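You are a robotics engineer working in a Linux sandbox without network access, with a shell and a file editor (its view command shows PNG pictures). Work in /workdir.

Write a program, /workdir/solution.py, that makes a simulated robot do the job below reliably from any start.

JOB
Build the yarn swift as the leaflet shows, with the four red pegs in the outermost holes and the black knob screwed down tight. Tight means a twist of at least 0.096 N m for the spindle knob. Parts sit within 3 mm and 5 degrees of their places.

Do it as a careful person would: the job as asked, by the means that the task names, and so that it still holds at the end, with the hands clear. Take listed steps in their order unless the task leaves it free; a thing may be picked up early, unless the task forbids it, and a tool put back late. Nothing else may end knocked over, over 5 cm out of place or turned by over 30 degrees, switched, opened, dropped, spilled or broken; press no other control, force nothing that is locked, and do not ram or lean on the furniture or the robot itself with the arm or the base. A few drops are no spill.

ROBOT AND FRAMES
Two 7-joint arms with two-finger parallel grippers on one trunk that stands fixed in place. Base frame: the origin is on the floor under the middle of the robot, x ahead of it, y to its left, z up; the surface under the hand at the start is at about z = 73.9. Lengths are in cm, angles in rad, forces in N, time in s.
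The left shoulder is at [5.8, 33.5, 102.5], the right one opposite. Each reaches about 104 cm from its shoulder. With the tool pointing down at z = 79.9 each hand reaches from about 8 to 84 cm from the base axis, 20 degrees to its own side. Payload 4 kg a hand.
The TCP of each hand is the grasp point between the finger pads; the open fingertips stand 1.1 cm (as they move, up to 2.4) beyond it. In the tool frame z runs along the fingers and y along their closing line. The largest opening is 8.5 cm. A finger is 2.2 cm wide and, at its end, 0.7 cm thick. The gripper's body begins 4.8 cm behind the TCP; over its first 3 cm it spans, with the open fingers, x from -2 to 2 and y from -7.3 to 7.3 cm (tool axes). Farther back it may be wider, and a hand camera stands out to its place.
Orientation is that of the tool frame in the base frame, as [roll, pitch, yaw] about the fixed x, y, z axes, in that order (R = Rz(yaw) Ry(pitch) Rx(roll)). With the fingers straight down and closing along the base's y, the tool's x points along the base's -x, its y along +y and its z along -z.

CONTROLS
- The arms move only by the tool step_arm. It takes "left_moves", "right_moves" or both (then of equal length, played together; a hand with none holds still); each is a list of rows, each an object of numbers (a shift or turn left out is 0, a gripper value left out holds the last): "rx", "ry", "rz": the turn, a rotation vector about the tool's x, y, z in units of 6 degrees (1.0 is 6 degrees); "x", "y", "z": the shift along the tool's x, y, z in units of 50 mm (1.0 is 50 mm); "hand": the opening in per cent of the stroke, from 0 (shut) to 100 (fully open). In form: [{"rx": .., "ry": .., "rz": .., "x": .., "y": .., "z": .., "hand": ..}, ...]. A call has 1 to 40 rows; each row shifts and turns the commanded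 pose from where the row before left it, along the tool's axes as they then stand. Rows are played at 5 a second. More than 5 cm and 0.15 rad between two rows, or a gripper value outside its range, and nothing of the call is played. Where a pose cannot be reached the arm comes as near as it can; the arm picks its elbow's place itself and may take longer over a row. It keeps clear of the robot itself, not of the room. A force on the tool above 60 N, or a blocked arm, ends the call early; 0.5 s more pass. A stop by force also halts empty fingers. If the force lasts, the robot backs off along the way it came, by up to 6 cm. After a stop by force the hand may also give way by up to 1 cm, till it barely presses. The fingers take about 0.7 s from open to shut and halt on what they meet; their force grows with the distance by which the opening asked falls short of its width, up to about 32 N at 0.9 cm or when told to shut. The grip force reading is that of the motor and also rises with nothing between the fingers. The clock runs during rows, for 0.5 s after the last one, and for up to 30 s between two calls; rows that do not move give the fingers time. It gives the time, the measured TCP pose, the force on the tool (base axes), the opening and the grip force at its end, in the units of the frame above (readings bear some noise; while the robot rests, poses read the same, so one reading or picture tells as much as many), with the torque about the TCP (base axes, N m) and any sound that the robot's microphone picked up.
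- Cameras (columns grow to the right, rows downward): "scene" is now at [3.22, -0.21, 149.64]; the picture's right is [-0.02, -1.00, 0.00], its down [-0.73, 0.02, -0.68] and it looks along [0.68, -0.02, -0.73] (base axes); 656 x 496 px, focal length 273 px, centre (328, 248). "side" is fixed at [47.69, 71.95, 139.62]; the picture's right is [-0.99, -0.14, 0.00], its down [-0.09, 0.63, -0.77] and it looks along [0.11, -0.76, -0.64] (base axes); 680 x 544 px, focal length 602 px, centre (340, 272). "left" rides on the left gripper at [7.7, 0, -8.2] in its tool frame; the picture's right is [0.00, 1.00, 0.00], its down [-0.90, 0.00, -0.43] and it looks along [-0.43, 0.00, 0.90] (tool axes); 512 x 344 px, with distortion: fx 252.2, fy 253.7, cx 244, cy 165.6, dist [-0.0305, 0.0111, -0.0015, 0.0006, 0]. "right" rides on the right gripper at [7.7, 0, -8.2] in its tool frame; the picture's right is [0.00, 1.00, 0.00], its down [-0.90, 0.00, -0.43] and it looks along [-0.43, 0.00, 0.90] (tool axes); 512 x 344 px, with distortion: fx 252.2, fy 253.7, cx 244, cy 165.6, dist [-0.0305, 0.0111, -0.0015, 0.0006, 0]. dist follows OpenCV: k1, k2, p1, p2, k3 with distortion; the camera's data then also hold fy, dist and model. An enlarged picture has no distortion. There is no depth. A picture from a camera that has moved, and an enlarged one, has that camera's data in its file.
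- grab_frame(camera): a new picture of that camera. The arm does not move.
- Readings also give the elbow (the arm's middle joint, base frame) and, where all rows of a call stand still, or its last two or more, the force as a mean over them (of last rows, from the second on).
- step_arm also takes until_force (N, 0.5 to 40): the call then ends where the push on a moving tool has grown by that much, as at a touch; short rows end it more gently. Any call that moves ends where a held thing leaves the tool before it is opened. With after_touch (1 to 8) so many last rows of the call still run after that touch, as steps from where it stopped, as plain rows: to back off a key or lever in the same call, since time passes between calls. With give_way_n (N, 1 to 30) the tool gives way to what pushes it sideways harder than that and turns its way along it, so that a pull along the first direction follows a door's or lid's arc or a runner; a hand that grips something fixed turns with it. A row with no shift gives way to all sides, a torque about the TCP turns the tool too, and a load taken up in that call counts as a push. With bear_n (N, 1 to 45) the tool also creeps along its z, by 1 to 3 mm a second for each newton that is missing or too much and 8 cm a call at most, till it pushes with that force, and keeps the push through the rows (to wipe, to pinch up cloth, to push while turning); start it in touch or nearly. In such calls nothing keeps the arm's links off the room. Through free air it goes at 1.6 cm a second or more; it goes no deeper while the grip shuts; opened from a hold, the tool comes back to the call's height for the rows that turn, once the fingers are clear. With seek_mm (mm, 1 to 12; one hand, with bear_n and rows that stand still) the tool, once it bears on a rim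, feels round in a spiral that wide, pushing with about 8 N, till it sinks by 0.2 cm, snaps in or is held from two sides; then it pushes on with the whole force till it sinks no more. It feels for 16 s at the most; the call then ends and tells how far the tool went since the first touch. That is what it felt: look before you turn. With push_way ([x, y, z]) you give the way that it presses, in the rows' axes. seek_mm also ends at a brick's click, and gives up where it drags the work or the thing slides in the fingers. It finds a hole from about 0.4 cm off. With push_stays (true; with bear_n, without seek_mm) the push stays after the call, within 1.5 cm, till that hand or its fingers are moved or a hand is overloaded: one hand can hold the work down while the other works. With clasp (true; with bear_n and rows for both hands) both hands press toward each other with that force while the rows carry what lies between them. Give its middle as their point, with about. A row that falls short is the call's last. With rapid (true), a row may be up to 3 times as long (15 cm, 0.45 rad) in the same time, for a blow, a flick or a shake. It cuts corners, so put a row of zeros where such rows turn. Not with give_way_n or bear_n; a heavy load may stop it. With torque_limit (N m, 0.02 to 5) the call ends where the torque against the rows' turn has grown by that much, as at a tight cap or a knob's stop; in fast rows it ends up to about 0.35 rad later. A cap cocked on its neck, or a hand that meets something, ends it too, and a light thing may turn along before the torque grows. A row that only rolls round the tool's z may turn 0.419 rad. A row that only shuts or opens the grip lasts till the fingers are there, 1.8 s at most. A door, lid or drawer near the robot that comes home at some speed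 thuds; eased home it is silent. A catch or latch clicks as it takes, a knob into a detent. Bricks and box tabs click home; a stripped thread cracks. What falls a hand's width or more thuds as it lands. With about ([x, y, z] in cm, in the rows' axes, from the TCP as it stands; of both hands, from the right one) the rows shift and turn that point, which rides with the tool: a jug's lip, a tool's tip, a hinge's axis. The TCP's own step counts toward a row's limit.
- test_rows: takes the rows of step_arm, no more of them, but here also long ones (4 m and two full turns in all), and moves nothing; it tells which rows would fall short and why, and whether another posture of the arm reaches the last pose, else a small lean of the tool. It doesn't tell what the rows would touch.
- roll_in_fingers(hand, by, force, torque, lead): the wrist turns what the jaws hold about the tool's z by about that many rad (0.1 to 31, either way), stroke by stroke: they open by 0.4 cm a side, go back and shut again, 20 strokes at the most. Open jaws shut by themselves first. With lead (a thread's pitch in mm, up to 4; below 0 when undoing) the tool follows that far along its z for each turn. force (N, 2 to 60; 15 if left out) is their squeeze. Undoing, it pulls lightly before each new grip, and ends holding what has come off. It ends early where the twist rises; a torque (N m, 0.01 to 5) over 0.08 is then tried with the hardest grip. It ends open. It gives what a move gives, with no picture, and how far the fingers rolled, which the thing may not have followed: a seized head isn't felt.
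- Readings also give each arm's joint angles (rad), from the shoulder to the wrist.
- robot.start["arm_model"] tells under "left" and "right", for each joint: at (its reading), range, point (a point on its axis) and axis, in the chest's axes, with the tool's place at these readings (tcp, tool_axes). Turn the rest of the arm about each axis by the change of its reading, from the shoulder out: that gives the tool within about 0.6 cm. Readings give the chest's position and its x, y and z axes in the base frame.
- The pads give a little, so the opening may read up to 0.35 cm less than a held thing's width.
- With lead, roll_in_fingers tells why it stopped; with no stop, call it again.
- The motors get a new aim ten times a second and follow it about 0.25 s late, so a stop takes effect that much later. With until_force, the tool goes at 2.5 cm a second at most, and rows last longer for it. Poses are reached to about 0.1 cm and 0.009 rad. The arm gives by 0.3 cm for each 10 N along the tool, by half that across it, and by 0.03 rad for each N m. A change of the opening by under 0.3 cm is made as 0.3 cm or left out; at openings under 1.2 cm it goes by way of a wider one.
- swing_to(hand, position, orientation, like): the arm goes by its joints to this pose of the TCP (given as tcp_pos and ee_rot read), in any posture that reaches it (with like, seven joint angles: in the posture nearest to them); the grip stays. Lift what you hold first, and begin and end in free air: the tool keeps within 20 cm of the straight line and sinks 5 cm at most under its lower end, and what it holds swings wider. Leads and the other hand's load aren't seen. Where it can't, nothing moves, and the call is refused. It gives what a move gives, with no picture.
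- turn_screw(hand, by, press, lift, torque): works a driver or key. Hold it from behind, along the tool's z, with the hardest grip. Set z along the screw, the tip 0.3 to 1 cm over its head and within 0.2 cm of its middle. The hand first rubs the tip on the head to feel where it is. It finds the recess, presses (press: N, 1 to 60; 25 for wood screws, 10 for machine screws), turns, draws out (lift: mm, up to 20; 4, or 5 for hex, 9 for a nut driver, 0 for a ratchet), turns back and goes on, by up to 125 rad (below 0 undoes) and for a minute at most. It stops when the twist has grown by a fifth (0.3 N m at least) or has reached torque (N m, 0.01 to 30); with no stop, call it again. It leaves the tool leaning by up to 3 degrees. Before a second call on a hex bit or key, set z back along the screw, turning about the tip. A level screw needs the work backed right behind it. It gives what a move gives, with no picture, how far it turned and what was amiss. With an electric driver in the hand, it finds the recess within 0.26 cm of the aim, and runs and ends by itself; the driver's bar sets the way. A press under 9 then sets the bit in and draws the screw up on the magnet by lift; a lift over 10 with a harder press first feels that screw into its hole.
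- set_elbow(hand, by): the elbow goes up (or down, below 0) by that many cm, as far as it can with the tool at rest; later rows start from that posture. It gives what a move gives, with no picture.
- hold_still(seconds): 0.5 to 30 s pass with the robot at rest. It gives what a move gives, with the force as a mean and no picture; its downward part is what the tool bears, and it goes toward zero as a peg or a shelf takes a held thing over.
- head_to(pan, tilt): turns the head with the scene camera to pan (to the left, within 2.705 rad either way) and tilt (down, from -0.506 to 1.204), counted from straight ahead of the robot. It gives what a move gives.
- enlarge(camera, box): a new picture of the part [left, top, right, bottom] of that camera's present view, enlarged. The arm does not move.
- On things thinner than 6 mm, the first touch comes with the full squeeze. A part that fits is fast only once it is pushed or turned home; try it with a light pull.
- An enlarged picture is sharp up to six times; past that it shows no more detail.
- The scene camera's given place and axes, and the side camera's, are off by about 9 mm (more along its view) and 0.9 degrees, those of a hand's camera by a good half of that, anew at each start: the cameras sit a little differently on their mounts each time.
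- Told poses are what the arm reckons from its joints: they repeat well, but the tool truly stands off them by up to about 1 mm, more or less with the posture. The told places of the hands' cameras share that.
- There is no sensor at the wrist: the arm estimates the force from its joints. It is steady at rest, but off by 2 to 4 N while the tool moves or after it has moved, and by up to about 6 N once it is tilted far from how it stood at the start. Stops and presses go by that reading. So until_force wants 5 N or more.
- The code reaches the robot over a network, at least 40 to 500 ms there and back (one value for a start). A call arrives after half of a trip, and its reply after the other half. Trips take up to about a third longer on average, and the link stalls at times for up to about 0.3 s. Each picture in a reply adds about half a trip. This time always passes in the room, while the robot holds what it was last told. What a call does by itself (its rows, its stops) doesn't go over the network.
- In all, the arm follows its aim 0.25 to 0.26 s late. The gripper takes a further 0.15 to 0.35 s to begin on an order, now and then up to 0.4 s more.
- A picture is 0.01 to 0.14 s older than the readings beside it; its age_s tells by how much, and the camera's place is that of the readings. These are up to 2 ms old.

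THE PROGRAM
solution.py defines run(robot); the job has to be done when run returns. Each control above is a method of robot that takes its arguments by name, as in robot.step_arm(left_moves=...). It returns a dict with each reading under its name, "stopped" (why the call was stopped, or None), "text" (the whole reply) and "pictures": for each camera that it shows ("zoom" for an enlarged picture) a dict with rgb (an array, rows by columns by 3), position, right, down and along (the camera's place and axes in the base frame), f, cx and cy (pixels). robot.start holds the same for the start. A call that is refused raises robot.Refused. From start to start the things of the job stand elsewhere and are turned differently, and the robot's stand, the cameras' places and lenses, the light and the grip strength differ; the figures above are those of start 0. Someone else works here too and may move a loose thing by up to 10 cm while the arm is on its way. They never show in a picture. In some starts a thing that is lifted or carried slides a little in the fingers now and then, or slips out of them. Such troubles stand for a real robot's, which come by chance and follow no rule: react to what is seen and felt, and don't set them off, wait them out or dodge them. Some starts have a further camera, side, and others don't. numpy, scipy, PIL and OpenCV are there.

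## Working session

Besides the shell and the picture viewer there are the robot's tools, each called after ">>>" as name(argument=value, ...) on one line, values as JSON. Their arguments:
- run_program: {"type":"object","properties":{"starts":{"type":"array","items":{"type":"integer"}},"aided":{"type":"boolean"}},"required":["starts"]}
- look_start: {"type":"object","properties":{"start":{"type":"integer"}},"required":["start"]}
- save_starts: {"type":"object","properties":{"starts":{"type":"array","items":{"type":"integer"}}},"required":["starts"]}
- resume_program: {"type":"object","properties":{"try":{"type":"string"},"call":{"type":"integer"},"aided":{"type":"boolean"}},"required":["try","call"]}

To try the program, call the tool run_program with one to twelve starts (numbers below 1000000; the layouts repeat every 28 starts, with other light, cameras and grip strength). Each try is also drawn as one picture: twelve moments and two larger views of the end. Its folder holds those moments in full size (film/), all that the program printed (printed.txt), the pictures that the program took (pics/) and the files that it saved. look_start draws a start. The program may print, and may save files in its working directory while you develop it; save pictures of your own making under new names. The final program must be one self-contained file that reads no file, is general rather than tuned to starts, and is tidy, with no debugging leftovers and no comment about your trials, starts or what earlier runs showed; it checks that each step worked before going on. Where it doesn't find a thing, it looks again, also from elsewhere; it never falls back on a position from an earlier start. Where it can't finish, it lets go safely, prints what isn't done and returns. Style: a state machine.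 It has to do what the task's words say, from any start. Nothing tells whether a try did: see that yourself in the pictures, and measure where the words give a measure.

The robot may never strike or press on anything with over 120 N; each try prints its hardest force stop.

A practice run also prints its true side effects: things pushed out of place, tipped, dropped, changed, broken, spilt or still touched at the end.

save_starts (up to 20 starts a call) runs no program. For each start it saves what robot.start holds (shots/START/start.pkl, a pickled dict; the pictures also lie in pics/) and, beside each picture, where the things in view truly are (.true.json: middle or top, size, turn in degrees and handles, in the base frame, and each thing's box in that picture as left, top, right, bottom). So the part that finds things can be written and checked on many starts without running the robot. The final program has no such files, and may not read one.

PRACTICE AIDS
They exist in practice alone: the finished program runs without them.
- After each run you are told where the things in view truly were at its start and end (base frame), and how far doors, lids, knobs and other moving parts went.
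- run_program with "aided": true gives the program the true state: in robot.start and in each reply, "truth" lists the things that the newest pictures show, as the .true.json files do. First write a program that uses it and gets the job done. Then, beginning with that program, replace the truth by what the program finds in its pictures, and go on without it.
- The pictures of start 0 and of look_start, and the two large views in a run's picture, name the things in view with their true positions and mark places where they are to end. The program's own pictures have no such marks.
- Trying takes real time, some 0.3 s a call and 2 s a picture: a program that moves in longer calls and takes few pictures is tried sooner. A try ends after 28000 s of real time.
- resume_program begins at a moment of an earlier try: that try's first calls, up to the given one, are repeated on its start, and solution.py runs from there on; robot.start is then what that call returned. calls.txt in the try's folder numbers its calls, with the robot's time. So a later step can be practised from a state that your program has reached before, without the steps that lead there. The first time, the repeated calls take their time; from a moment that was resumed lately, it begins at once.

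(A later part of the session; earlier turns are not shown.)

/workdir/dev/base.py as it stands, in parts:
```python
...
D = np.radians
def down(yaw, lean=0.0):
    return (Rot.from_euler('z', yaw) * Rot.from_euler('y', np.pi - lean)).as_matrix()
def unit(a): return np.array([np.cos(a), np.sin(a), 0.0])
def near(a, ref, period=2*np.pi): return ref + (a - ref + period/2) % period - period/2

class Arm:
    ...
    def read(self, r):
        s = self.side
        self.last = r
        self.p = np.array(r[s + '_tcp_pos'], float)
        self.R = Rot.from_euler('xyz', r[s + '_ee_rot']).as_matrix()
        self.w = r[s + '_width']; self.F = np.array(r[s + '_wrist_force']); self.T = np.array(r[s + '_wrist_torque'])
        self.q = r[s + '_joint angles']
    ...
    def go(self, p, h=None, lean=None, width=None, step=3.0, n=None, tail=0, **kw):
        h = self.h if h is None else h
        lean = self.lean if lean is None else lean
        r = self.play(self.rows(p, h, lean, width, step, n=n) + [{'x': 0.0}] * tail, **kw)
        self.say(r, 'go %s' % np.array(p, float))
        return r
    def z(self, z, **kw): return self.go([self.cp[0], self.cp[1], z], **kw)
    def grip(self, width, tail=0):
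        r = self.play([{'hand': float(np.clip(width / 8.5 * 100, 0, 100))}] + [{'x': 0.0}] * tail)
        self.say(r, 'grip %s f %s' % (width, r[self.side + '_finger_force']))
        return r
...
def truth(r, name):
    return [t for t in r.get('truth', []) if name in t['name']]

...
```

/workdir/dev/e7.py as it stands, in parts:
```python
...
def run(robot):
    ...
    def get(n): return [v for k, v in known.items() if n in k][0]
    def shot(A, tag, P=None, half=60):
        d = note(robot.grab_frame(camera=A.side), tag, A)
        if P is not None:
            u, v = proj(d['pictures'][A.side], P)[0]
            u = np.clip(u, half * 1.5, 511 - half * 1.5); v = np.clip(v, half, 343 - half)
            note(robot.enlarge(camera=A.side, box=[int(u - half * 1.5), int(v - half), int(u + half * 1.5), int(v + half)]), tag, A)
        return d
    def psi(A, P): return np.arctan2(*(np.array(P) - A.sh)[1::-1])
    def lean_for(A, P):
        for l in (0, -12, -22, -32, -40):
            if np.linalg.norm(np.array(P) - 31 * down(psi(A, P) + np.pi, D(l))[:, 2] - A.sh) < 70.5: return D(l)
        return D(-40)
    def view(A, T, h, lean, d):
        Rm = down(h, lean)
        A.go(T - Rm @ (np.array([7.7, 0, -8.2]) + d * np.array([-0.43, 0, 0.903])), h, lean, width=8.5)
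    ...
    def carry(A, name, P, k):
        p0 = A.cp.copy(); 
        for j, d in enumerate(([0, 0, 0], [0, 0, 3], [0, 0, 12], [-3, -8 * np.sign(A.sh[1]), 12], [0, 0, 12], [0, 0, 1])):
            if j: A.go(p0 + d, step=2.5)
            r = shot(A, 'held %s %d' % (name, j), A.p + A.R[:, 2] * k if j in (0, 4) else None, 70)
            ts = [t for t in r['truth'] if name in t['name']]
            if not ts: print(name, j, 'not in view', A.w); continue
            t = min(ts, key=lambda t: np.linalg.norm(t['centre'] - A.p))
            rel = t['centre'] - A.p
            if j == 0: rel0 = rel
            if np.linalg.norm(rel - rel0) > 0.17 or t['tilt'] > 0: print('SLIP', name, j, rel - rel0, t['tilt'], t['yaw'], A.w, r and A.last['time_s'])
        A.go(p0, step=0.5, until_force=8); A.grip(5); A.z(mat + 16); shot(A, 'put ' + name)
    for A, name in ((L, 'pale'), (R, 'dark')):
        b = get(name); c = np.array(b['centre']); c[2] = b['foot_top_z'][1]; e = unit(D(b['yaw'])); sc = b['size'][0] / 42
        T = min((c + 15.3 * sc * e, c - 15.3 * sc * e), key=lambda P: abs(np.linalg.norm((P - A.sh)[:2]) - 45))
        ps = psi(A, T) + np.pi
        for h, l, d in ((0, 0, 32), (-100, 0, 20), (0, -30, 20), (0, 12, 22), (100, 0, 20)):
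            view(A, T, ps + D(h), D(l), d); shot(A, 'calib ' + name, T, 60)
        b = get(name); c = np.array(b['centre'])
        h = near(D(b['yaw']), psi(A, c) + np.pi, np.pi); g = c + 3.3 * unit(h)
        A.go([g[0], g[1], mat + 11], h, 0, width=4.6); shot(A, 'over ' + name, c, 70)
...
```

View /workdir/dev/m.png

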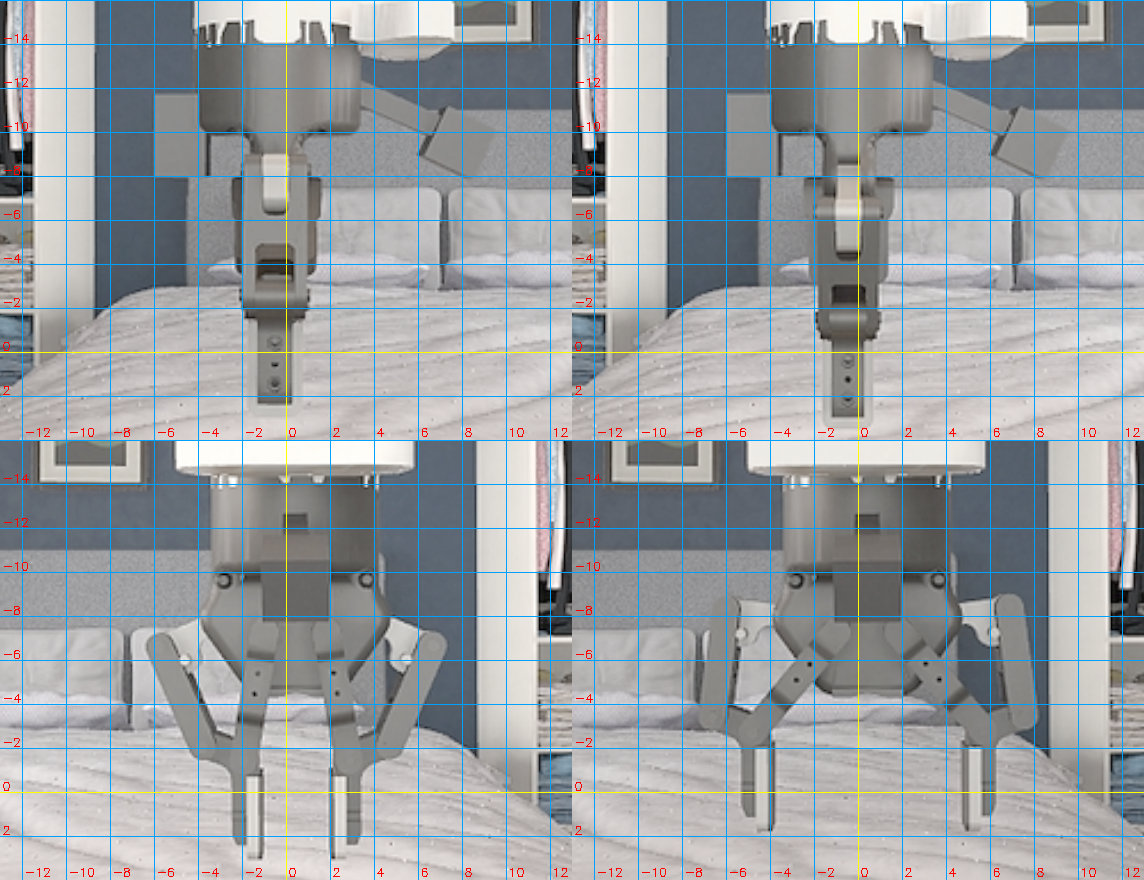

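```bash
cd /workdir
python3 - <<'EOF'
s=open('/workdir/dev/e7.py').read()
i=s.index("    for A, name in ((L, 'pale')")
s=s[:i]+'''    def calib(A, name):
        b = get(name); c = np.array(b['centre']); c[2] = b['foot_top_z'][1]; e = unit(D(b['yaw'])); sc = b['size'][0] / 42
        T = min((c + 15.3 * sc * e, c - 15.3 * sc * e), key=lambda P: abs(np.linalg.norm((P - A.sh)[:2]) - 45))
        ps = psi(A, T) + np.pi
        for h, l, d in ((0, -20, 34), (-100, 0, 20), (0, -35, 20), (0, 12, 22), (100, 0, 20)):
            view(A, T, ps + D(h), D(l), d); shot(A, 'calib ' + name, T, 60)
    def bar(A, name):
        b = get(name); c = np.array(b['centre'])
        h = near(D(b['yaw']), psi(A, c) + np.pi, np.pi); g = c + 3.3 * unit(h)
        A.go([g[0], g[1], mat + 11], h, 0, width=4.6); shot(A, 'over ' + name, c, 70)
        b = get(name); c = np.array(b['centre']); h = near(D(b['yaw']), h, np.pi); g = c + 3.3 * unit(h)
        A.go([g[0], g[1], mat + 6], h); A.z(mat + 2.95, step=1.5, until_force=15); A.grip(0)
        carry(A, name, c, 0)
    def small(A, name, hz):
        c = np.array(get(name)['centre']); h = psi(A, c) + np.pi; l = lean_for(A, c + [0, 0, 6])
        A.go([c[0], c[1], mat + 14], h, l, width=8.5); shot(A, 'over ' + name, c, 45)
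        c = np.array(get(name)['centre'])
        A.go([c[0], c[1], mat + 9], h, l); shot(A, 'over ' + name, c, 45)
        c = np.array(get(name)['centre']); z0 = get(name)['foot_top_z'][0]
        g = c - down(h, l)[:, 2] * 1.6; g[2] = z0 + hz + 0.15 * (l < 0)
        A.go(g + [0, 0, 4], width=4.6); A.go(g, step=1.5, until_force=15); A.grip(0)
        carry(A, name, c, 1.5)
    def home(A): A.z(mat + 22); A.go([30, 55 * np.sign(A.sh[1]), 105], D(180), 0)
    calib(R, 'dark'); small(R, 'collar', 2.55); home(R)
    calib(L, 'pale'); bar(L, 'pale')
    A = L if np.linalg.norm(get('dark')['centre'] - R.sh) > np.linalg.norm(get('dark')['centre'] - L.sh) - 6 else R
    if A is R: home(L)
    if np.linalg.norm((get('dark')['centre'] - A.sh)[:2]) < 69: bar(A, 'dark')
    home(L); small(R, 'knob', 3.7); home(R)
    A = L
    c = np.array(get('foot')['centre']); h = psi(A, c) + np.pi; l = lean_for(A, c + [0, 0, 12])
    for hz in (20, 12):
        A.go([c[0], c[1], mat + hz] + unit(h) * 3, h, l, width=8.5); shot(A, 'over foot', c, 110)
    A.z(mat + 20)
    for t in sorted(pegs, key=lambda t: np.linalg.norm(t['centre'] - A.sh))[:2]:
        c = np.array(t['centre']); h = near(a + np.pi / 4, psi(A, c) + np.pi, np.pi / 2); l = D(-15)
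        A.go([c[0], c[1], mat + 18], h, l, width=8.5); shot(A, 'over peg', c, 70)
        A.go([c[0], c[1], mat + 13], h, l); r = shot(A, 'over peg', c, 70)
        c = np.array(min(truth(r, 'peg'), key=lambda t: np.linalg.norm(t['centre'] - c))['centre'])
        A.go([c[0], c[1], mat + 12], width=3.2); A.z(mat + 4.9, step=2); A.grip(0)
        carry(A, 'peg', c, 1.5)
    pickle.dump(log, open('log.pkl', 'wb'))
'''
s=s.replace("[-3, -8 * np.sign(A.sh[1]), 12], [0, 0, 12], [0, 0, 1])","[1, -6 * np.sign(A.sh[1]), 9], [0, 0, 9], [0, 0, 1.6])").replace("[0, 0, 3], [0, 0, 12]","[0, 0, 3], [0, 0, 9]")
s=s.replace("A.grip(5); A.z(mat + 16)","A.grip(3.2 if name == 'peg' else 4.6); A.z(mat + 16)")
s=s.replace("t['yaw'], A.w, r and A.last['time_s'])","t['yaw'], A.w, r and A.last['time_s'])\n            if A.w < 0.5: break")
s=s.replace("A.go(p0, step=0.5, until_force=8); A.grip","A.w > 0.5 and A.go(p0, step=0.5, until_force=8); A.grip")
open('/workdir/dev/e9.py','w').write(s)
EOF
cat dev/base.py dev/e9.py > solution.py
```

```text
(no output)
```

>>> run_program(starts=[3,4,5,6,8,9,11,14,15,16,17,19], aided=true)

```text
start 3: the program ran to its end; ended at 181 s after 164 calls; force stops 0; side effects: none; picture: runs/012_start3/film.png
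truly, at the start (base frame, cm): swift foot middle [62.7, -1.1, 78.6], turned -101.0 degrees; bearing collar middle [52.6, -25.6, 75.8], turned 77.0 degrees; pale swift arm middle [48.5, 20.9, 75.9], turned -101.0 degrees; dark swift arm middle [47.4, -17.5, 75.9], turned -101.0 degrees; red swift peg middle [67.2, 33.6, 79.6], turned -101.0 degrees; red swift peg middle [72.9, 32.5, 79.6], turned -101.0 degrees; red swift peg middle [66.1, 27.9, 79.6], turned -101.0 degrees; red swift peg middle [71.8, 26.8, 79.6], turned -101.0 degrees; spindle knob middle [61.8, -27.4, 76.5], turned 126.0 degrees; green project tray middle [56.8, 0.0, 75.5], turned -101.0 degrees
truly, at the end (base frame, cm): swift foot middle [62.7, -1.1, 78.6], turned -101.0 degrees; bearing collar middle [52.6, -25.6, 75.8], turned 77.0 degrees; pale swift arm middle [48.5, 20.8, 75.9], turned -101.0 degrees; dark swift arm middle [47.3, -17.4, 75.9], turned -101.0 degrees; red swift peg middle [56.8, 38.3, 75.9], turned 129.0 degrees; red swift peg middle [72.9, 32.5, 79.6], turned -101.0 degrees; red swift peg middle [66.1, 27.9, 79.6], turned -101.0 degrees; red swift peg middle [71.8, 26.8, 79.6], turned -101.0 degrees; spindle knob middle [61.6, -27.2, 76.5], turned 124.0 degrees; green project tray middle [56.8, 0.0, 75.5], turned -101.0 degrees
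go [ 52.6  -25.6   77.55] stopped in row 3 (right hand): the force on the tool changed by as much as was asked; the commanded pose now lies on the row's line, as far along as the tool got 41.1
go [ 61.8 -27.4  78.7] stopped in row 3 (right hand): the force on the tool changed by as much as was asked; the commanded pose now lies on the row's line, as far along as the tool got 121.0
SLIP knob 0 [0. 0. 0.] 34 128.0 0.0 122.7
go [67.2 33.6 81.5] stopped in row 3 (left hand): the held thing left the tool; the commanded pose is now the measured one 178.0
SLIP peg 5 [-1.12 -5.73 -1.6 ] 0 -101.0 0.0 178.0

start 4: the program ran to its end; ended at 248 s after 165 calls; force stops 0; side effects: none; picture: runs/012_start4/film.png
truly, at the start (base frame, cm): swift foot middle [62.0, -11.8, 78.2], turned -93.0 degrees; bearing collar middle [58.3, -34.3, 75.5], turned 38.0 degrees; pale swift arm middle [45.4, 7.6, 75.6], turned -93.0 degrees; dark swift arm middle [49.1, -29.3, 75.6], turned -93.0 degrees; red swift peg middle [61.8, 22.1, 79.1], turned -93.0 degrees; red swift peg middle [67.4, 21.8, 79.1], turned -93.0 degrees; red swift peg middle [61.5, 16.5, 79.1], turned -93.0 degrees; red swift peg middle [67.1, 16.2, 79.1], turned -93.0 degrees; spindle knob middle [53.4, -46.6, 76.1], turned -179.0 degrees; green project tray middle [56.0, -11.4, 75.1], turned -93.0 degrees
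truly, at the end (base frame, cm): swift foot middle [62.0, -11.8, 78.2], turned -93.0 degrees; bearing collar middle [58.2, -34.9, 75.5], turned 35.0 degrees; pale swift arm middle [44.7, 7.7, 75.6], turned -96.0 degrees; dark swift arm middle [49.5, -29.4, 75.6], turned -96.0 degrees; red swift peg middle [61.8, 22.1, 79.1], turned -93.0 degrees; red swift peg middle [67.4, 21.7, 79.1], turned -93.0 degrees; red swift peg middle [61.4, 16.5, 79.1], turned -93.0 degrees; red swift peg middle [67.1, 16.2, 79.1], turned -93.0 degrees; spindle knob middle [53.3, -46.6, 76.1], turned -179.0 degrees; green project tray middle [56.0, -11.4, 75.1], turned -93.0 degrees; swift leaflet middle [100.3, -10.1, 86.5], turned -86.0 degrees
go [ 58.3  -34.3   77.25] stopped in row 3 (right hand): the force on the tool changed by as much as was asked; the commanded pose now lies on the row's line, as far along as the tool got 53.0
go [45.57 10.9  77.65] stopped in row 3 (left hand): the force on the tool changed by as much as was asked; the commanded pose now lies on the row's line, as far along as the tool got 116.1
SLIP peg 0 [0. 0. 0.] 14 -92.0 0.0 241.8

start 5: the program ran to its end; ended at 217 s after 189 calls; force stops 0; side effects: none; picture: runs/012_start5/film.png
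truly, at the start (base frame, cm): swift foot middle [64.7, -5.7, 78.3], turned -96.0 degrees; bearing collar middle [55.9, -27.8, 75.4], turned 155.0 degrees; pale swift arm middle [48.6, 15.4, 75.5], turned -96.0 degrees; dark swift arm middle [50.5, -23.4, 75.5], turned -96.0 degrees; red swift peg middle [66.5, 29.8, 79.3], turned -96.0 degrees; red swift peg middle [72.4, 29.1, 79.3], turned -96.0 degrees; red swift peg middle [65.8, 23.9, 79.3], turned -96.0 degrees; red swift peg middle [71.7, 23.3, 79.3], turned -96.0 degrees; spindle knob middle [57.6, -42.3, 76.1], turned 30.0 degrees; green project tray middle [58.7, -5.0, 75.1], turned -96.0 degrees
truly, at the end (base frame, cm): swift foot middle [64.7, -5.7, 78.3], turned -96.0 degrees; bearing collar middle [56.1, -27.1, 75.4], turned 154.0 degrees; pale swift arm middle [48.6, 15.4, 75.5], turned -96.0 degrees; dark swift arm middle [50.7, -23.4, 75.5], turned -99.0 degrees; red swift peg middle [66.5, 29.7, 79.3], turned -96.0 degrees; red swift peg middle [72.4, 29.1, 79.3], turned -96.0 degrees; red swift peg middle [65.9, 23.9, 79.3], turned -96.0 degrees; red swift peg middle [71.7, 23.3, 79.3], turned -96.0 degrees; spindle knob middle [57.6, -42.5, 76.1], turned 32.0 degrees; green project tray middle [58.7, -5.0, 75.1], turned -96.0 degrees
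go [ 55.9  -27.8   77.15] stopped in row 3 (right hand): the force on the tool changed by as much as was asked; the commanded pose now lies on the row's line, as far along as the tool got 45.1
SLIP dark 4 [ 0.1  -0.08 -0.47] 4 -99.0 3.16 122.0
SLIP dark 5 [ 0.11 -0.09 -0.34] 3 -99.0 3.16 123.8
SLIP knob 0 [0. 0. 0.] 1 32.0 3.13 143.7
SLIP knob 1 [-0.06  0.06  0.05] 1 32.0 3.13 145.3
SLIP knob 2 [0.01 0.   0.03] 1 32.0 3.13 146.8
SLIP knob 3 [-0.05  0.04 -0.01] 1 32.0 3.13 148.3
SLIP knob 4 [ 0.02 -0.01 -0.26] 1 32.0 3.13 149.9
SLIP knob 5 [ 0.    0.02 -0.27] 1 32.0 3.13 151.8
go [66.5 29.8 79.5] stopped in row 4 (left hand): the force on the tool changed by as much as was asked; the commanded pose now lies on the row's line, as far along as the tool got 214.1

start 6: the program ran to its end; ended at 162 s after 151 calls; force stops 0; side effects: none; picture: runs/012_start6/film.png
truly, at the start (base frame, cm): swift foot middle [60.5, 17.3, 77.7], turned -87.0 degrees; bearing collar middle [64.7, -6.7, 74.9], turned 17.0 degrees; pale swift arm middle [41.4, 35.1, 75.0], turned -87.0 degrees; dark swift arm middle [49.6, -2.1, 75.0], turned -87.0 degrees; red swift peg middle [56.4, 51.9, 78.6], turned -87.0 degrees; red swift peg middle [62.2, 52.2, 78.6], turned -87.0 degrees; red swift peg middle [56.7, 46.1, 78.6], turned -87.0 degrees; red swift peg middle [62.5, 46.4, 78.6], turned -87.0 degrees; spindle knob middle [65.3, -12.8, 75.6], turned -110.0 degrees; green project tray middle [54.5, 17.0, 74.5], turned -87.0 degrees
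truly, at the end (base frame, cm): swift foot middle [60.6, 17.3, 77.7], turned -87.0 degrees; bearing collar middle [64.9, -6.7, 74.9], turned 18.0 degrees; pale swift arm middle [41.4, 35.1, 75.0], turned -87.0 degrees; dark swift arm middle [49.7, -2.2, 75.0], turned -87.0 degrees; red swift peg middle [56.4, 51.9, 78.6], turned -87.0 degrees; red swift peg middle [62.2, 52.2, 78.6], turned -87.0 degrees; red swift peg middle [56.8, 46.1, 78.6], turned -87.0 degrees; red swift peg middle [62.5, 46.4, 78.6], turned -87.0 degrees; spindle knob middle [65.5, -12.9, 75.6], turned -112.0 degrees; green project tray middle [54.6, 17.0, 74.5], turned -87.0 degrees; small yellow t-shirt middle [99.1, 64.4, 76.7], its own corners (two of the hem, then the upper outer ends) [[91.3, 63.2, 73.7], [98.4, 64.7, 73.7], [105.0, 55.1, 73.6], [93.0, 71.6, 73.6]], the middle of its top edge [107.7, 62.9, 74.0], 21% lying open; swift leaflet middle [95.0, 12.6, 86.7], turned -70.0 degrees
go [49.43  1.2  77.05] stopped in row 3 (left hand): the force on the tool changed by as much as was asked; the commanded pose now lies on the row's line, as far along as the tool got 93.5
SLIP knob 0 [0. 0. 0.] 1 -111.0 3.13 117.4
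SLIP knob 1 [-0.01  0.03 -0.06] 1 -111.0 3.13 118.5
SLIP knob 2 [ 0.   -0.02  0.03] 1 -111.0 3.13 119.7
SLIP knob 3 [-0.05  0.    0.02] 1 -111.0 3.13 121.0
SLIP knob 4 [-0.04 -0.04  0.  ] 1 -111.0 3.13 122.3
SLIP knob 5 [ 0.   -0.06 -0.02] 1 -111.0 3.13 123.6

start 8: the program ran to its end; ended at 197 s after 189 calls; force stops 0; side effects: none; picture: runs/012_start8/film.png
truly, at the start (base frame, cm): swift foot middle [61.1, -3.0, 78.4], turned -90.0 degrees; bearing collar middle [64.6, -30.4, 75.7], turned 114.0 degrees; pale swift arm middle [43.6, 15.1, 75.8], turned -90.0 degrees; dark swift arm middle [49.2, -21.0, 75.8], turned -90.0 degrees; red swift peg middle [59.0, 30.3, 79.4], turned -90.0 degrees; red swift peg middle [64.5, 30.3, 79.4], turned -90.0 degrees; red swift peg middle [58.9, 24.8, 79.4], turned -90.0 degrees; red swift peg middle [64.5, 24.7, 79.4], turned -90.0 degrees; spindle knob middle [60.3, -35.8, 76.4], turned 81.0 degrees; green project tray middle [55.1, -3.0, 75.4], turned -90.0 degrees
truly, at the end (base frame, cm): swift foot middle [61.1, -3.0, 78.4], turned -90.0 degrees; bearing collar middle [64.6, -30.8, 75.7], turned 113.0 degrees; pale swift arm middle [43.6, 15.1, 75.8], turned -90.0 degrees; dark swift arm middle [49.8, -20.9, 75.8], turned -93.0 degrees; red swift peg middle [59.0, 30.4, 79.4], turned -90.0 degrees; red swift peg middle [64.5, 30.3, 79.4], turned -90.0 degrees; red swift peg middle [58.9, 24.7, 79.4], turned -90.0 degrees; red swift peg middle [64.5, 24.7, 79.4], turned -90.0 degrees; spindle knob middle [60.2, -35.9, 76.4], turned 80.0 degrees; green project tray middle [55.1, -3.0, 75.4], turned -90.0 degrees
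go [ 64.6  -30.4   77.55] stopped in row 3 (right hand): the force on the tool changed by as much as was asked; the commanded pose now lies on the row's line, as far along as the tool got 41.1
SLIP knob 3 [ 0.07  0.02 -0.01] 1 80.0 3.04 135.7
SLIP knob 4 [ 0.07  0.07 -0.01] 1 80.0 3.04 137.8
SLIP knob 5 [0.06 0.01 0.01] 1 80.0 3.04 139.6

start 9: the program ran to its end; ended at 206 s after 176 calls; force stops 0; side effects: none; picture: runs/012_start9/film.png
truly, at the start (base frame, cm): swift foot middle [74.4, 14.7, 77.2], turned -86.0 degrees; bearing collar middle [73.7, -16.5, 74.4], turned 155.0 degrees; pale swift arm middle [55.2, 32.4, 74.5], turned -86.0 degrees; dark swift arm middle [63.6, -4.7, 74.5], turned -86.0 degrees; red swift peg middle [70.1, 49.2, 78.2], turned -86.0 degrees; red swift peg middle [75.9, 49.5, 78.2], turned -86.0 degrees; red swift peg middle [70.5, 43.4, 78.2], turned -86.0 degrees; red swift peg middle [76.2, 43.8, 78.2], turned -86.0 degrees; spindle knob middle [71.8, -10.6, 75.1], turned 107.0 degrees
truly, at the end (base frame, cm): swift foot middle [74.4, 14.7, 77.2], turned -86.0 degrees; bearing collar middle [73.8, -16.5, 74.4], turned 155.0 degrees; pale swift arm middle [55.2, 32.4, 74.5], turned -86.0 degrees; dark swift arm middle [63.6, -4.7, 74.5], turned -86.0 degrees; red swift peg middle [70.1, 49.2, 78.2], turned -86.0 degrees; red swift peg middle [75.9, 49.5, 78.2], turned -86.0 degrees; red swift peg middle [70.5, 43.4, 78.2], turned -86.0 degrees; red swift peg middle [76.2, 43.8, 78.2], turned -86.0 degrees; spindle knob middle [71.7, -11.2, 75.1], turned 107.0 degrees; green project tray middle [68.4, 14.4, 74.1], turned -86.0 degrees
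SLIP knob 4 [-0.07 -0.21  0.01] 0 107.0 3.17 137.1

start 11: the program ran to its end; ended at 252 s after 201 calls; force stops 0; side effects: none; picture: runs/012_start11/film.png
truly, at the start (base frame, cm): swift foot middle [63.3, -0.1, 77.3], turned -87.0 degrees; bearing collar middle [63.9, -23.8, 74.6], turned -167.0 degrees; pale swift arm middle [44.5, 17.1, 74.7], turned -87.0 degrees; dark swift arm middle [52.6, -19.0, 74.7], turned -87.0 degrees; red swift peg middle [59.0, 33.5, 78.2], turned -87.0 degrees; red swift peg middle [64.6, 33.8, 78.2], turned -87.0 degrees; red swift peg middle [59.4, 27.9, 78.2], turned -87.0 degrees; red swift peg middle [65.0, 28.2, 78.2], turned -87.0 degrees; spindle knob middle [69.3, -38.4, 75.2], turned -3.0 degrees; green project tray middle [57.3, -0.4, 74.2], turned -87.0 degrees
truly, at the end (base frame, cm): swift foot middle [63.3, -0.1, 77.3], turned -87.0 degrees; bearing collar middle [63.9, -23.8, 74.6], turned -168.0 degrees; pale swift arm middle [44.4, 17.1, 74.7], turned -87.0 degrees; dark swift arm middle [52.6, -19.1, 74.7], turned -87.0 degrees; red swift peg middle [59.0, 33.4, 78.2], turned -87.0 degrees; red swift peg middle [64.6, 33.8, 78.2], turned -87.0 degrees; red swift peg middle [59.3, 27.8, 78.2], turned -87.0 degrees; red swift peg middle [65.0, 28.2, 78.2], turned -87.0 degrees; spindle knob middle [69.4, -38.2, 75.4], turned -3.0 degrees; green project tray middle [57.3, -0.4, 74.2], turned -87.0 degrees

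start 14: the program ran to its end; ended at 199 s after 201 calls; force stops 0; side effects: none; picture: runs/012_start14/film.png
truly, at the start (base frame, cm): swift foot middle [64.4, 6.3, 78.4], turned -87.0 degrees; bearing collar middle [65.2, -16.9, 75.7], turned 122.0 degrees; pale swift arm middle [45.4, 24.0, 75.8], turned -87.0 degrees; dark swift arm middle [53.5, -13.1, 75.8], turned -87.0 degrees; red swift peg middle [60.3, 40.7, 79.4], turned -87.0 degrees; red swift peg middle [66.1, 41.1, 79.4], turned -87.0 degrees; red swift peg middle [60.6, 35.0, 79.4], turned -87.0 degrees; red swift peg middle [66.4, 35.3, 79.4], turned -87.0 degrees; spindle knob middle [68.9, -27.8, 76.3], turned 14.0 degrees; green project tray middle [58.4, 6.0, 75.3], turned -87.0 degrees
truly, at the end (base frame, cm): swift foot middle [64.4, 6.3, 78.4], turned -87.0 degrees; bearing collar middle [59.9, -20.2, 75.7], turned 121.0 degrees; pale swift arm middle [45.3, 24.0, 75.8], turned -87.0 degrees; dark swift arm middle [53.5, -13.1, 75.8], turned -87.0 degrees; red swift peg middle [60.3, 40.7, 79.4], turned -87.0 degrees; red swift peg middle [66.0, 41.1, 79.4], turned -87.0 degrees; red swift peg middle [60.6, 34.9, 79.4], turned -87.0 degrees; red swift peg middle [66.4, 35.3, 79.4], turned -87.0 degrees; spindle knob middle [68.9, -27.8, 76.3], turned 14.0 degrees; green project tray middle [58.4, 6.0, 75.3], turned -87.0 degrees
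MOVED over collar bearing collar [65.2, -16.9, 75.7] [61.8, -19.0, 75.7] 122.0 121.0
MOVED over collar bearing collar [61.8, -19.0, 75.7] [59.9, -20.2, 75.7] 121.0 121.0

start 15: the program ran to its end; ended at 186 s after 151 calls; force stops 0; side effects: none; picture: runs/012_start15/film.png
truly, at the start (base frame, cm): swift foot middle [70.6, 18.6, 78.0], turned -77.0 degrees; bearing collar middle [80.9, -9.3, 75.3], turned -178.0 degrees; pale swift arm middle [49.1, 32.7, 75.4], turned -77.0 degrees; dark swift arm middle [63.1, -2.1, 75.4], turned -77.0 degrees; red swift peg middle [60.9, 51.4, 79.0], turned -77.0 degrees; red swift peg middle [66.5, 52.7, 79.0], turned -77.0 degrees; red swift peg middle [62.2, 45.8, 79.0], turned -77.0 degrees; red swift peg middle [67.7, 47.1, 79.0], turned -77.0 degrees; spindle knob middle [72.5, -17.4, 76.0], turned 130.0 degrees
truly, at the end (base frame, cm): swift foot middle [70.6, 18.6, 78.0], turned -77.0 degrees; bearing collar middle [81.0, -9.4, 75.3], turned -178.0 degrees; pale swift arm middle [49.1, 32.7, 75.4], turned -77.0 degrees; dark swift arm middle [63.1, -2.1, 75.4], turned -77.0 degrees; red swift peg middle [60.9, 51.4, 79.0], turned -77.0 degrees; red swift peg middle [66.5, 52.7, 79.0], turned -77.0 degrees; red swift peg middle [62.2, 45.8, 79.0], turned -77.0 degrees; red swift peg middle [67.7, 47.1, 79.0], turned -77.0 degrees; spindle knob middle [72.5, -17.5, 76.0], turned 130.0 degrees

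start 16: the program ran to its end; ended at 207 s after 163 calls; force stops 0; side effects: wj peg4 on the floor; picture: runs/012_start16/film.png
truly, at the start (base frame, cm): swift foot middle [63.0, 18.8, 78.3], turned -75.0 degrees; bearing collar middle [66.8, -16.5, 75.5], turned 149.0 degrees; pale swift arm middle [40.2, 32.8, 75.6], turned -75.0 degrees; dark swift arm middle [56.2, -3.0, 75.6], turned -75.0 degrees; red swift peg middle [51.8, 52.9, 79.4], turned -75.0 degrees; red swift peg middle [57.6, 54.4, 79.4], turned -75.0 degrees; red swift peg middle [53.3, 47.1, 79.4], turned -75.0 degrees; red swift peg middle [59.1, 48.7, 79.4], turned -75.0 degrees; spindle knob middle [71.6, -3.2, 76.2], turned 150.0 degrees; green project tray middle [57.2, 17.3, 75.1], turned -75.0 degrees
truly, at the end (base frame, cm): swift foot middle [62.5, 19.3, 78.3], turned -75.0 degrees; bearing collar middle [66.6, -15.8, 75.5], turned 150.0 degrees; pale swift arm middle [41.5, 33.3, 75.6], turned -77.0 degrees; dark swift arm middle [55.6, -3.0, 76.3], turned -76.0 degrees; red swift peg middle [50.9, 53.4, 79.4], turned -76.0 degrees; red swift peg middle [56.8, 54.9, 79.4], turned -74.0 degrees; red swift peg middle [52.6, 47.6, 79.4], turned -73.0 degrees; red swift peg middle [-72.2, 110.3, 4.0], turned -6.0 degrees; spindle knob middle [71.4, -2.5, 76.2], turned 151.0 degrees; green project tray middle [56.7, 17.8, 75.1], turned -75.0 degrees; small yellow t-shirt middle [93.3, 71.9, 77.3], its own corners (two of the hem, then the upper outer ends) [[85.8, 69.5, 74.2], [92.6, 72.0, 74.2], [100.5, 63.5, 74.2], [86.1, 78.0, 74.2]], the middle of its top edge [102.0, 71.7, 74.6], 21% lying open
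SLIP dark 0 [0. 0. 0.] 90 -75.0 0.0 112.6
SLIP knob 2 [ 0.03 -0.03  0.17] 0 150.0 3.25 140.6
SLIP peg 0 [0. 0. 0.] 5 -68.0 1.68 192.4
SLIP peg 1 [-0.01 -0.07  0.05] 5 -68.0 1.68 194.2
SLIP peg 2 [ 0.03  0.06 -0.02] 5 -68.0 1.68 195.9
SLIP peg 3 [0.02 0.   0.07] 5 -68.0 1.68 198.3
SLIP peg 4 [-0.01  0.01  0.07] 5 -68.0 1.68 200.0
SLIP peg 5 [-0.06 -0.03 -0.1 ] 5 -68.0 1.68 202.0
go [51.8 52.9 79.6] stopped in row 4 (left hand): the force on the tool changed by as much as was asked; the commanded pose now lies on the row's line, as far along as the tool got 203.8
go [58.57 49.63 90.7 ] None 206.6

start 17: the program ran to its end; ended at 207 s after 187 calls; force stops 0; side effects: none; picture: runs/012_start17/film.png
truly, at the start (base frame, cm): swift foot middle [70.0, 20.1, 77.6], turned -76.0 degrees; bearing collar middle [70.8, -6.3, 74.9], turned -32.0 degrees; pale swift arm middle [48.4, 33.7, 75.0], turned -76.0 degrees; dark swift arm middle [62.8, -0.5, 75.0], turned -76.0 degrees; red swift peg middle [59.8, 52.4, 78.5], turned -76.0 degrees; red swift peg middle [65.3, 53.7, 78.5], turned -76.0 degrees; red swift peg middle [61.1, 46.9, 78.5], turned -76.0 degrees; red swift peg middle [66.6, 48.3, 78.5], turned -76.0 degrees; spindle knob middle [72.6, -15.8, 75.5], turned 80.0 degrees; green project tray middle [64.1, 18.7, 74.5], turned -76.0 degrees
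truly, at the end (base frame, cm): swift foot middle [70.0, 20.1, 77.6], turned -76.0 degrees; bearing collar middle [70.9, -6.4, 74.9], turned -32.0 degrees; pale swift arm middle [48.4, 33.7, 75.0], turned -76.0 degrees; dark swift arm middle [62.9, -0.5, 75.0], turned -76.0 degrees; red swift peg middle [59.8, 52.4, 78.5], turned -76.0 degrees; red swift peg middle [65.3, 53.7, 78.5], turned -76.0 degrees; red swift peg middle [61.1, 46.9, 78.5], turned -76.0 degrees; red swift peg middle [66.6, 48.3, 78.5], turned -76.0 degrees; spindle knob middle [80.8, -14.4, 75.5], turned 74.0 degrees; green project tray middle [64.1, 18.7, 74.5], turned -76.0 degrees
MOVED over knob spindle knob [72.6, -15.8, 75.5] [77.7, -15.1, 75.5] 80.0 80.0
MOVED over knob spindle knob [77.7, -15.1, 75.5] [79.5, -14.9, 75.5] 80.0 80.0

start 19: the program ran to its end; ended at 174 s after 165 calls; force stops 0; side effects: none; picture: runs/012_start19/film.png
truly, at the start (base frame, cm): swift foot middle [71.6, 10.6, 79.0], turned -81.0 degrees; bearing collar middle [80.5, -22.4, 76.1], turned -111.0 degrees; pale swift arm middle [50.5, 26.6, 76.2], turned -81.0 degrees; dark swift arm middle [62.8, -10.2, 76.2], turned -81.0 degrees; red swift peg middle [63.9, 45.2, 80.0], turned -81.0 degrees; red swift peg middle [69.8, 46.1, 80.0], turned -81.0 degrees; red swift peg middle [64.9, 39.4, 80.0], turned -81.0 degrees; red swift peg middle [70.7, 40.3, 80.0], turned -81.0 degrees; spindle knob middle [58.3, -14.4, 76.8], turned 78.0 degrees
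truly, at the end (base frame, cm): swift foot middle [72.5, 10.5, 79.0], turned -82.0 degrees; bearing collar middle [80.8, -22.8, 76.1], turned -111.0 degrees; pale swift arm middle [51.7, 26.8, 76.2], turned -82.0 degrees; dark swift arm middle [63.4, -10.2, 76.2], turned -82.0 degrees; red swift peg middle [65.5, 45.2, 80.0], turned -82.0 degrees; red swift peg middle [71.3, 46.0, 80.0], turned -82.0 degrees; red swift peg middle [66.3, 39.3, 80.0], turned -82.0 degrees; red swift peg middle [72.2, 40.2, 80.0], turned -82.0 degrees; spindle knob middle [58.6, -14.4, 76.8], turned 77.0 degrees; green project tray middle [66.6, 9.6, 75.8], turned -82.0 degrees
SLIP dark 2 [ 0.07 -0.05 -0.23] 2 -81.0 3.12 101.3
SLIP dark 3 [ 0.01 -0.04 -0.47] 4 -81.0 3.12 102.6
SLIP dark 4 [ 0.07 -0.02 -0.47] 4 -81.0 3.12 103.8
SLIP dark 5 [ 0.01  0.07 -0.38] 3 -81.0 3.12 105.2
```

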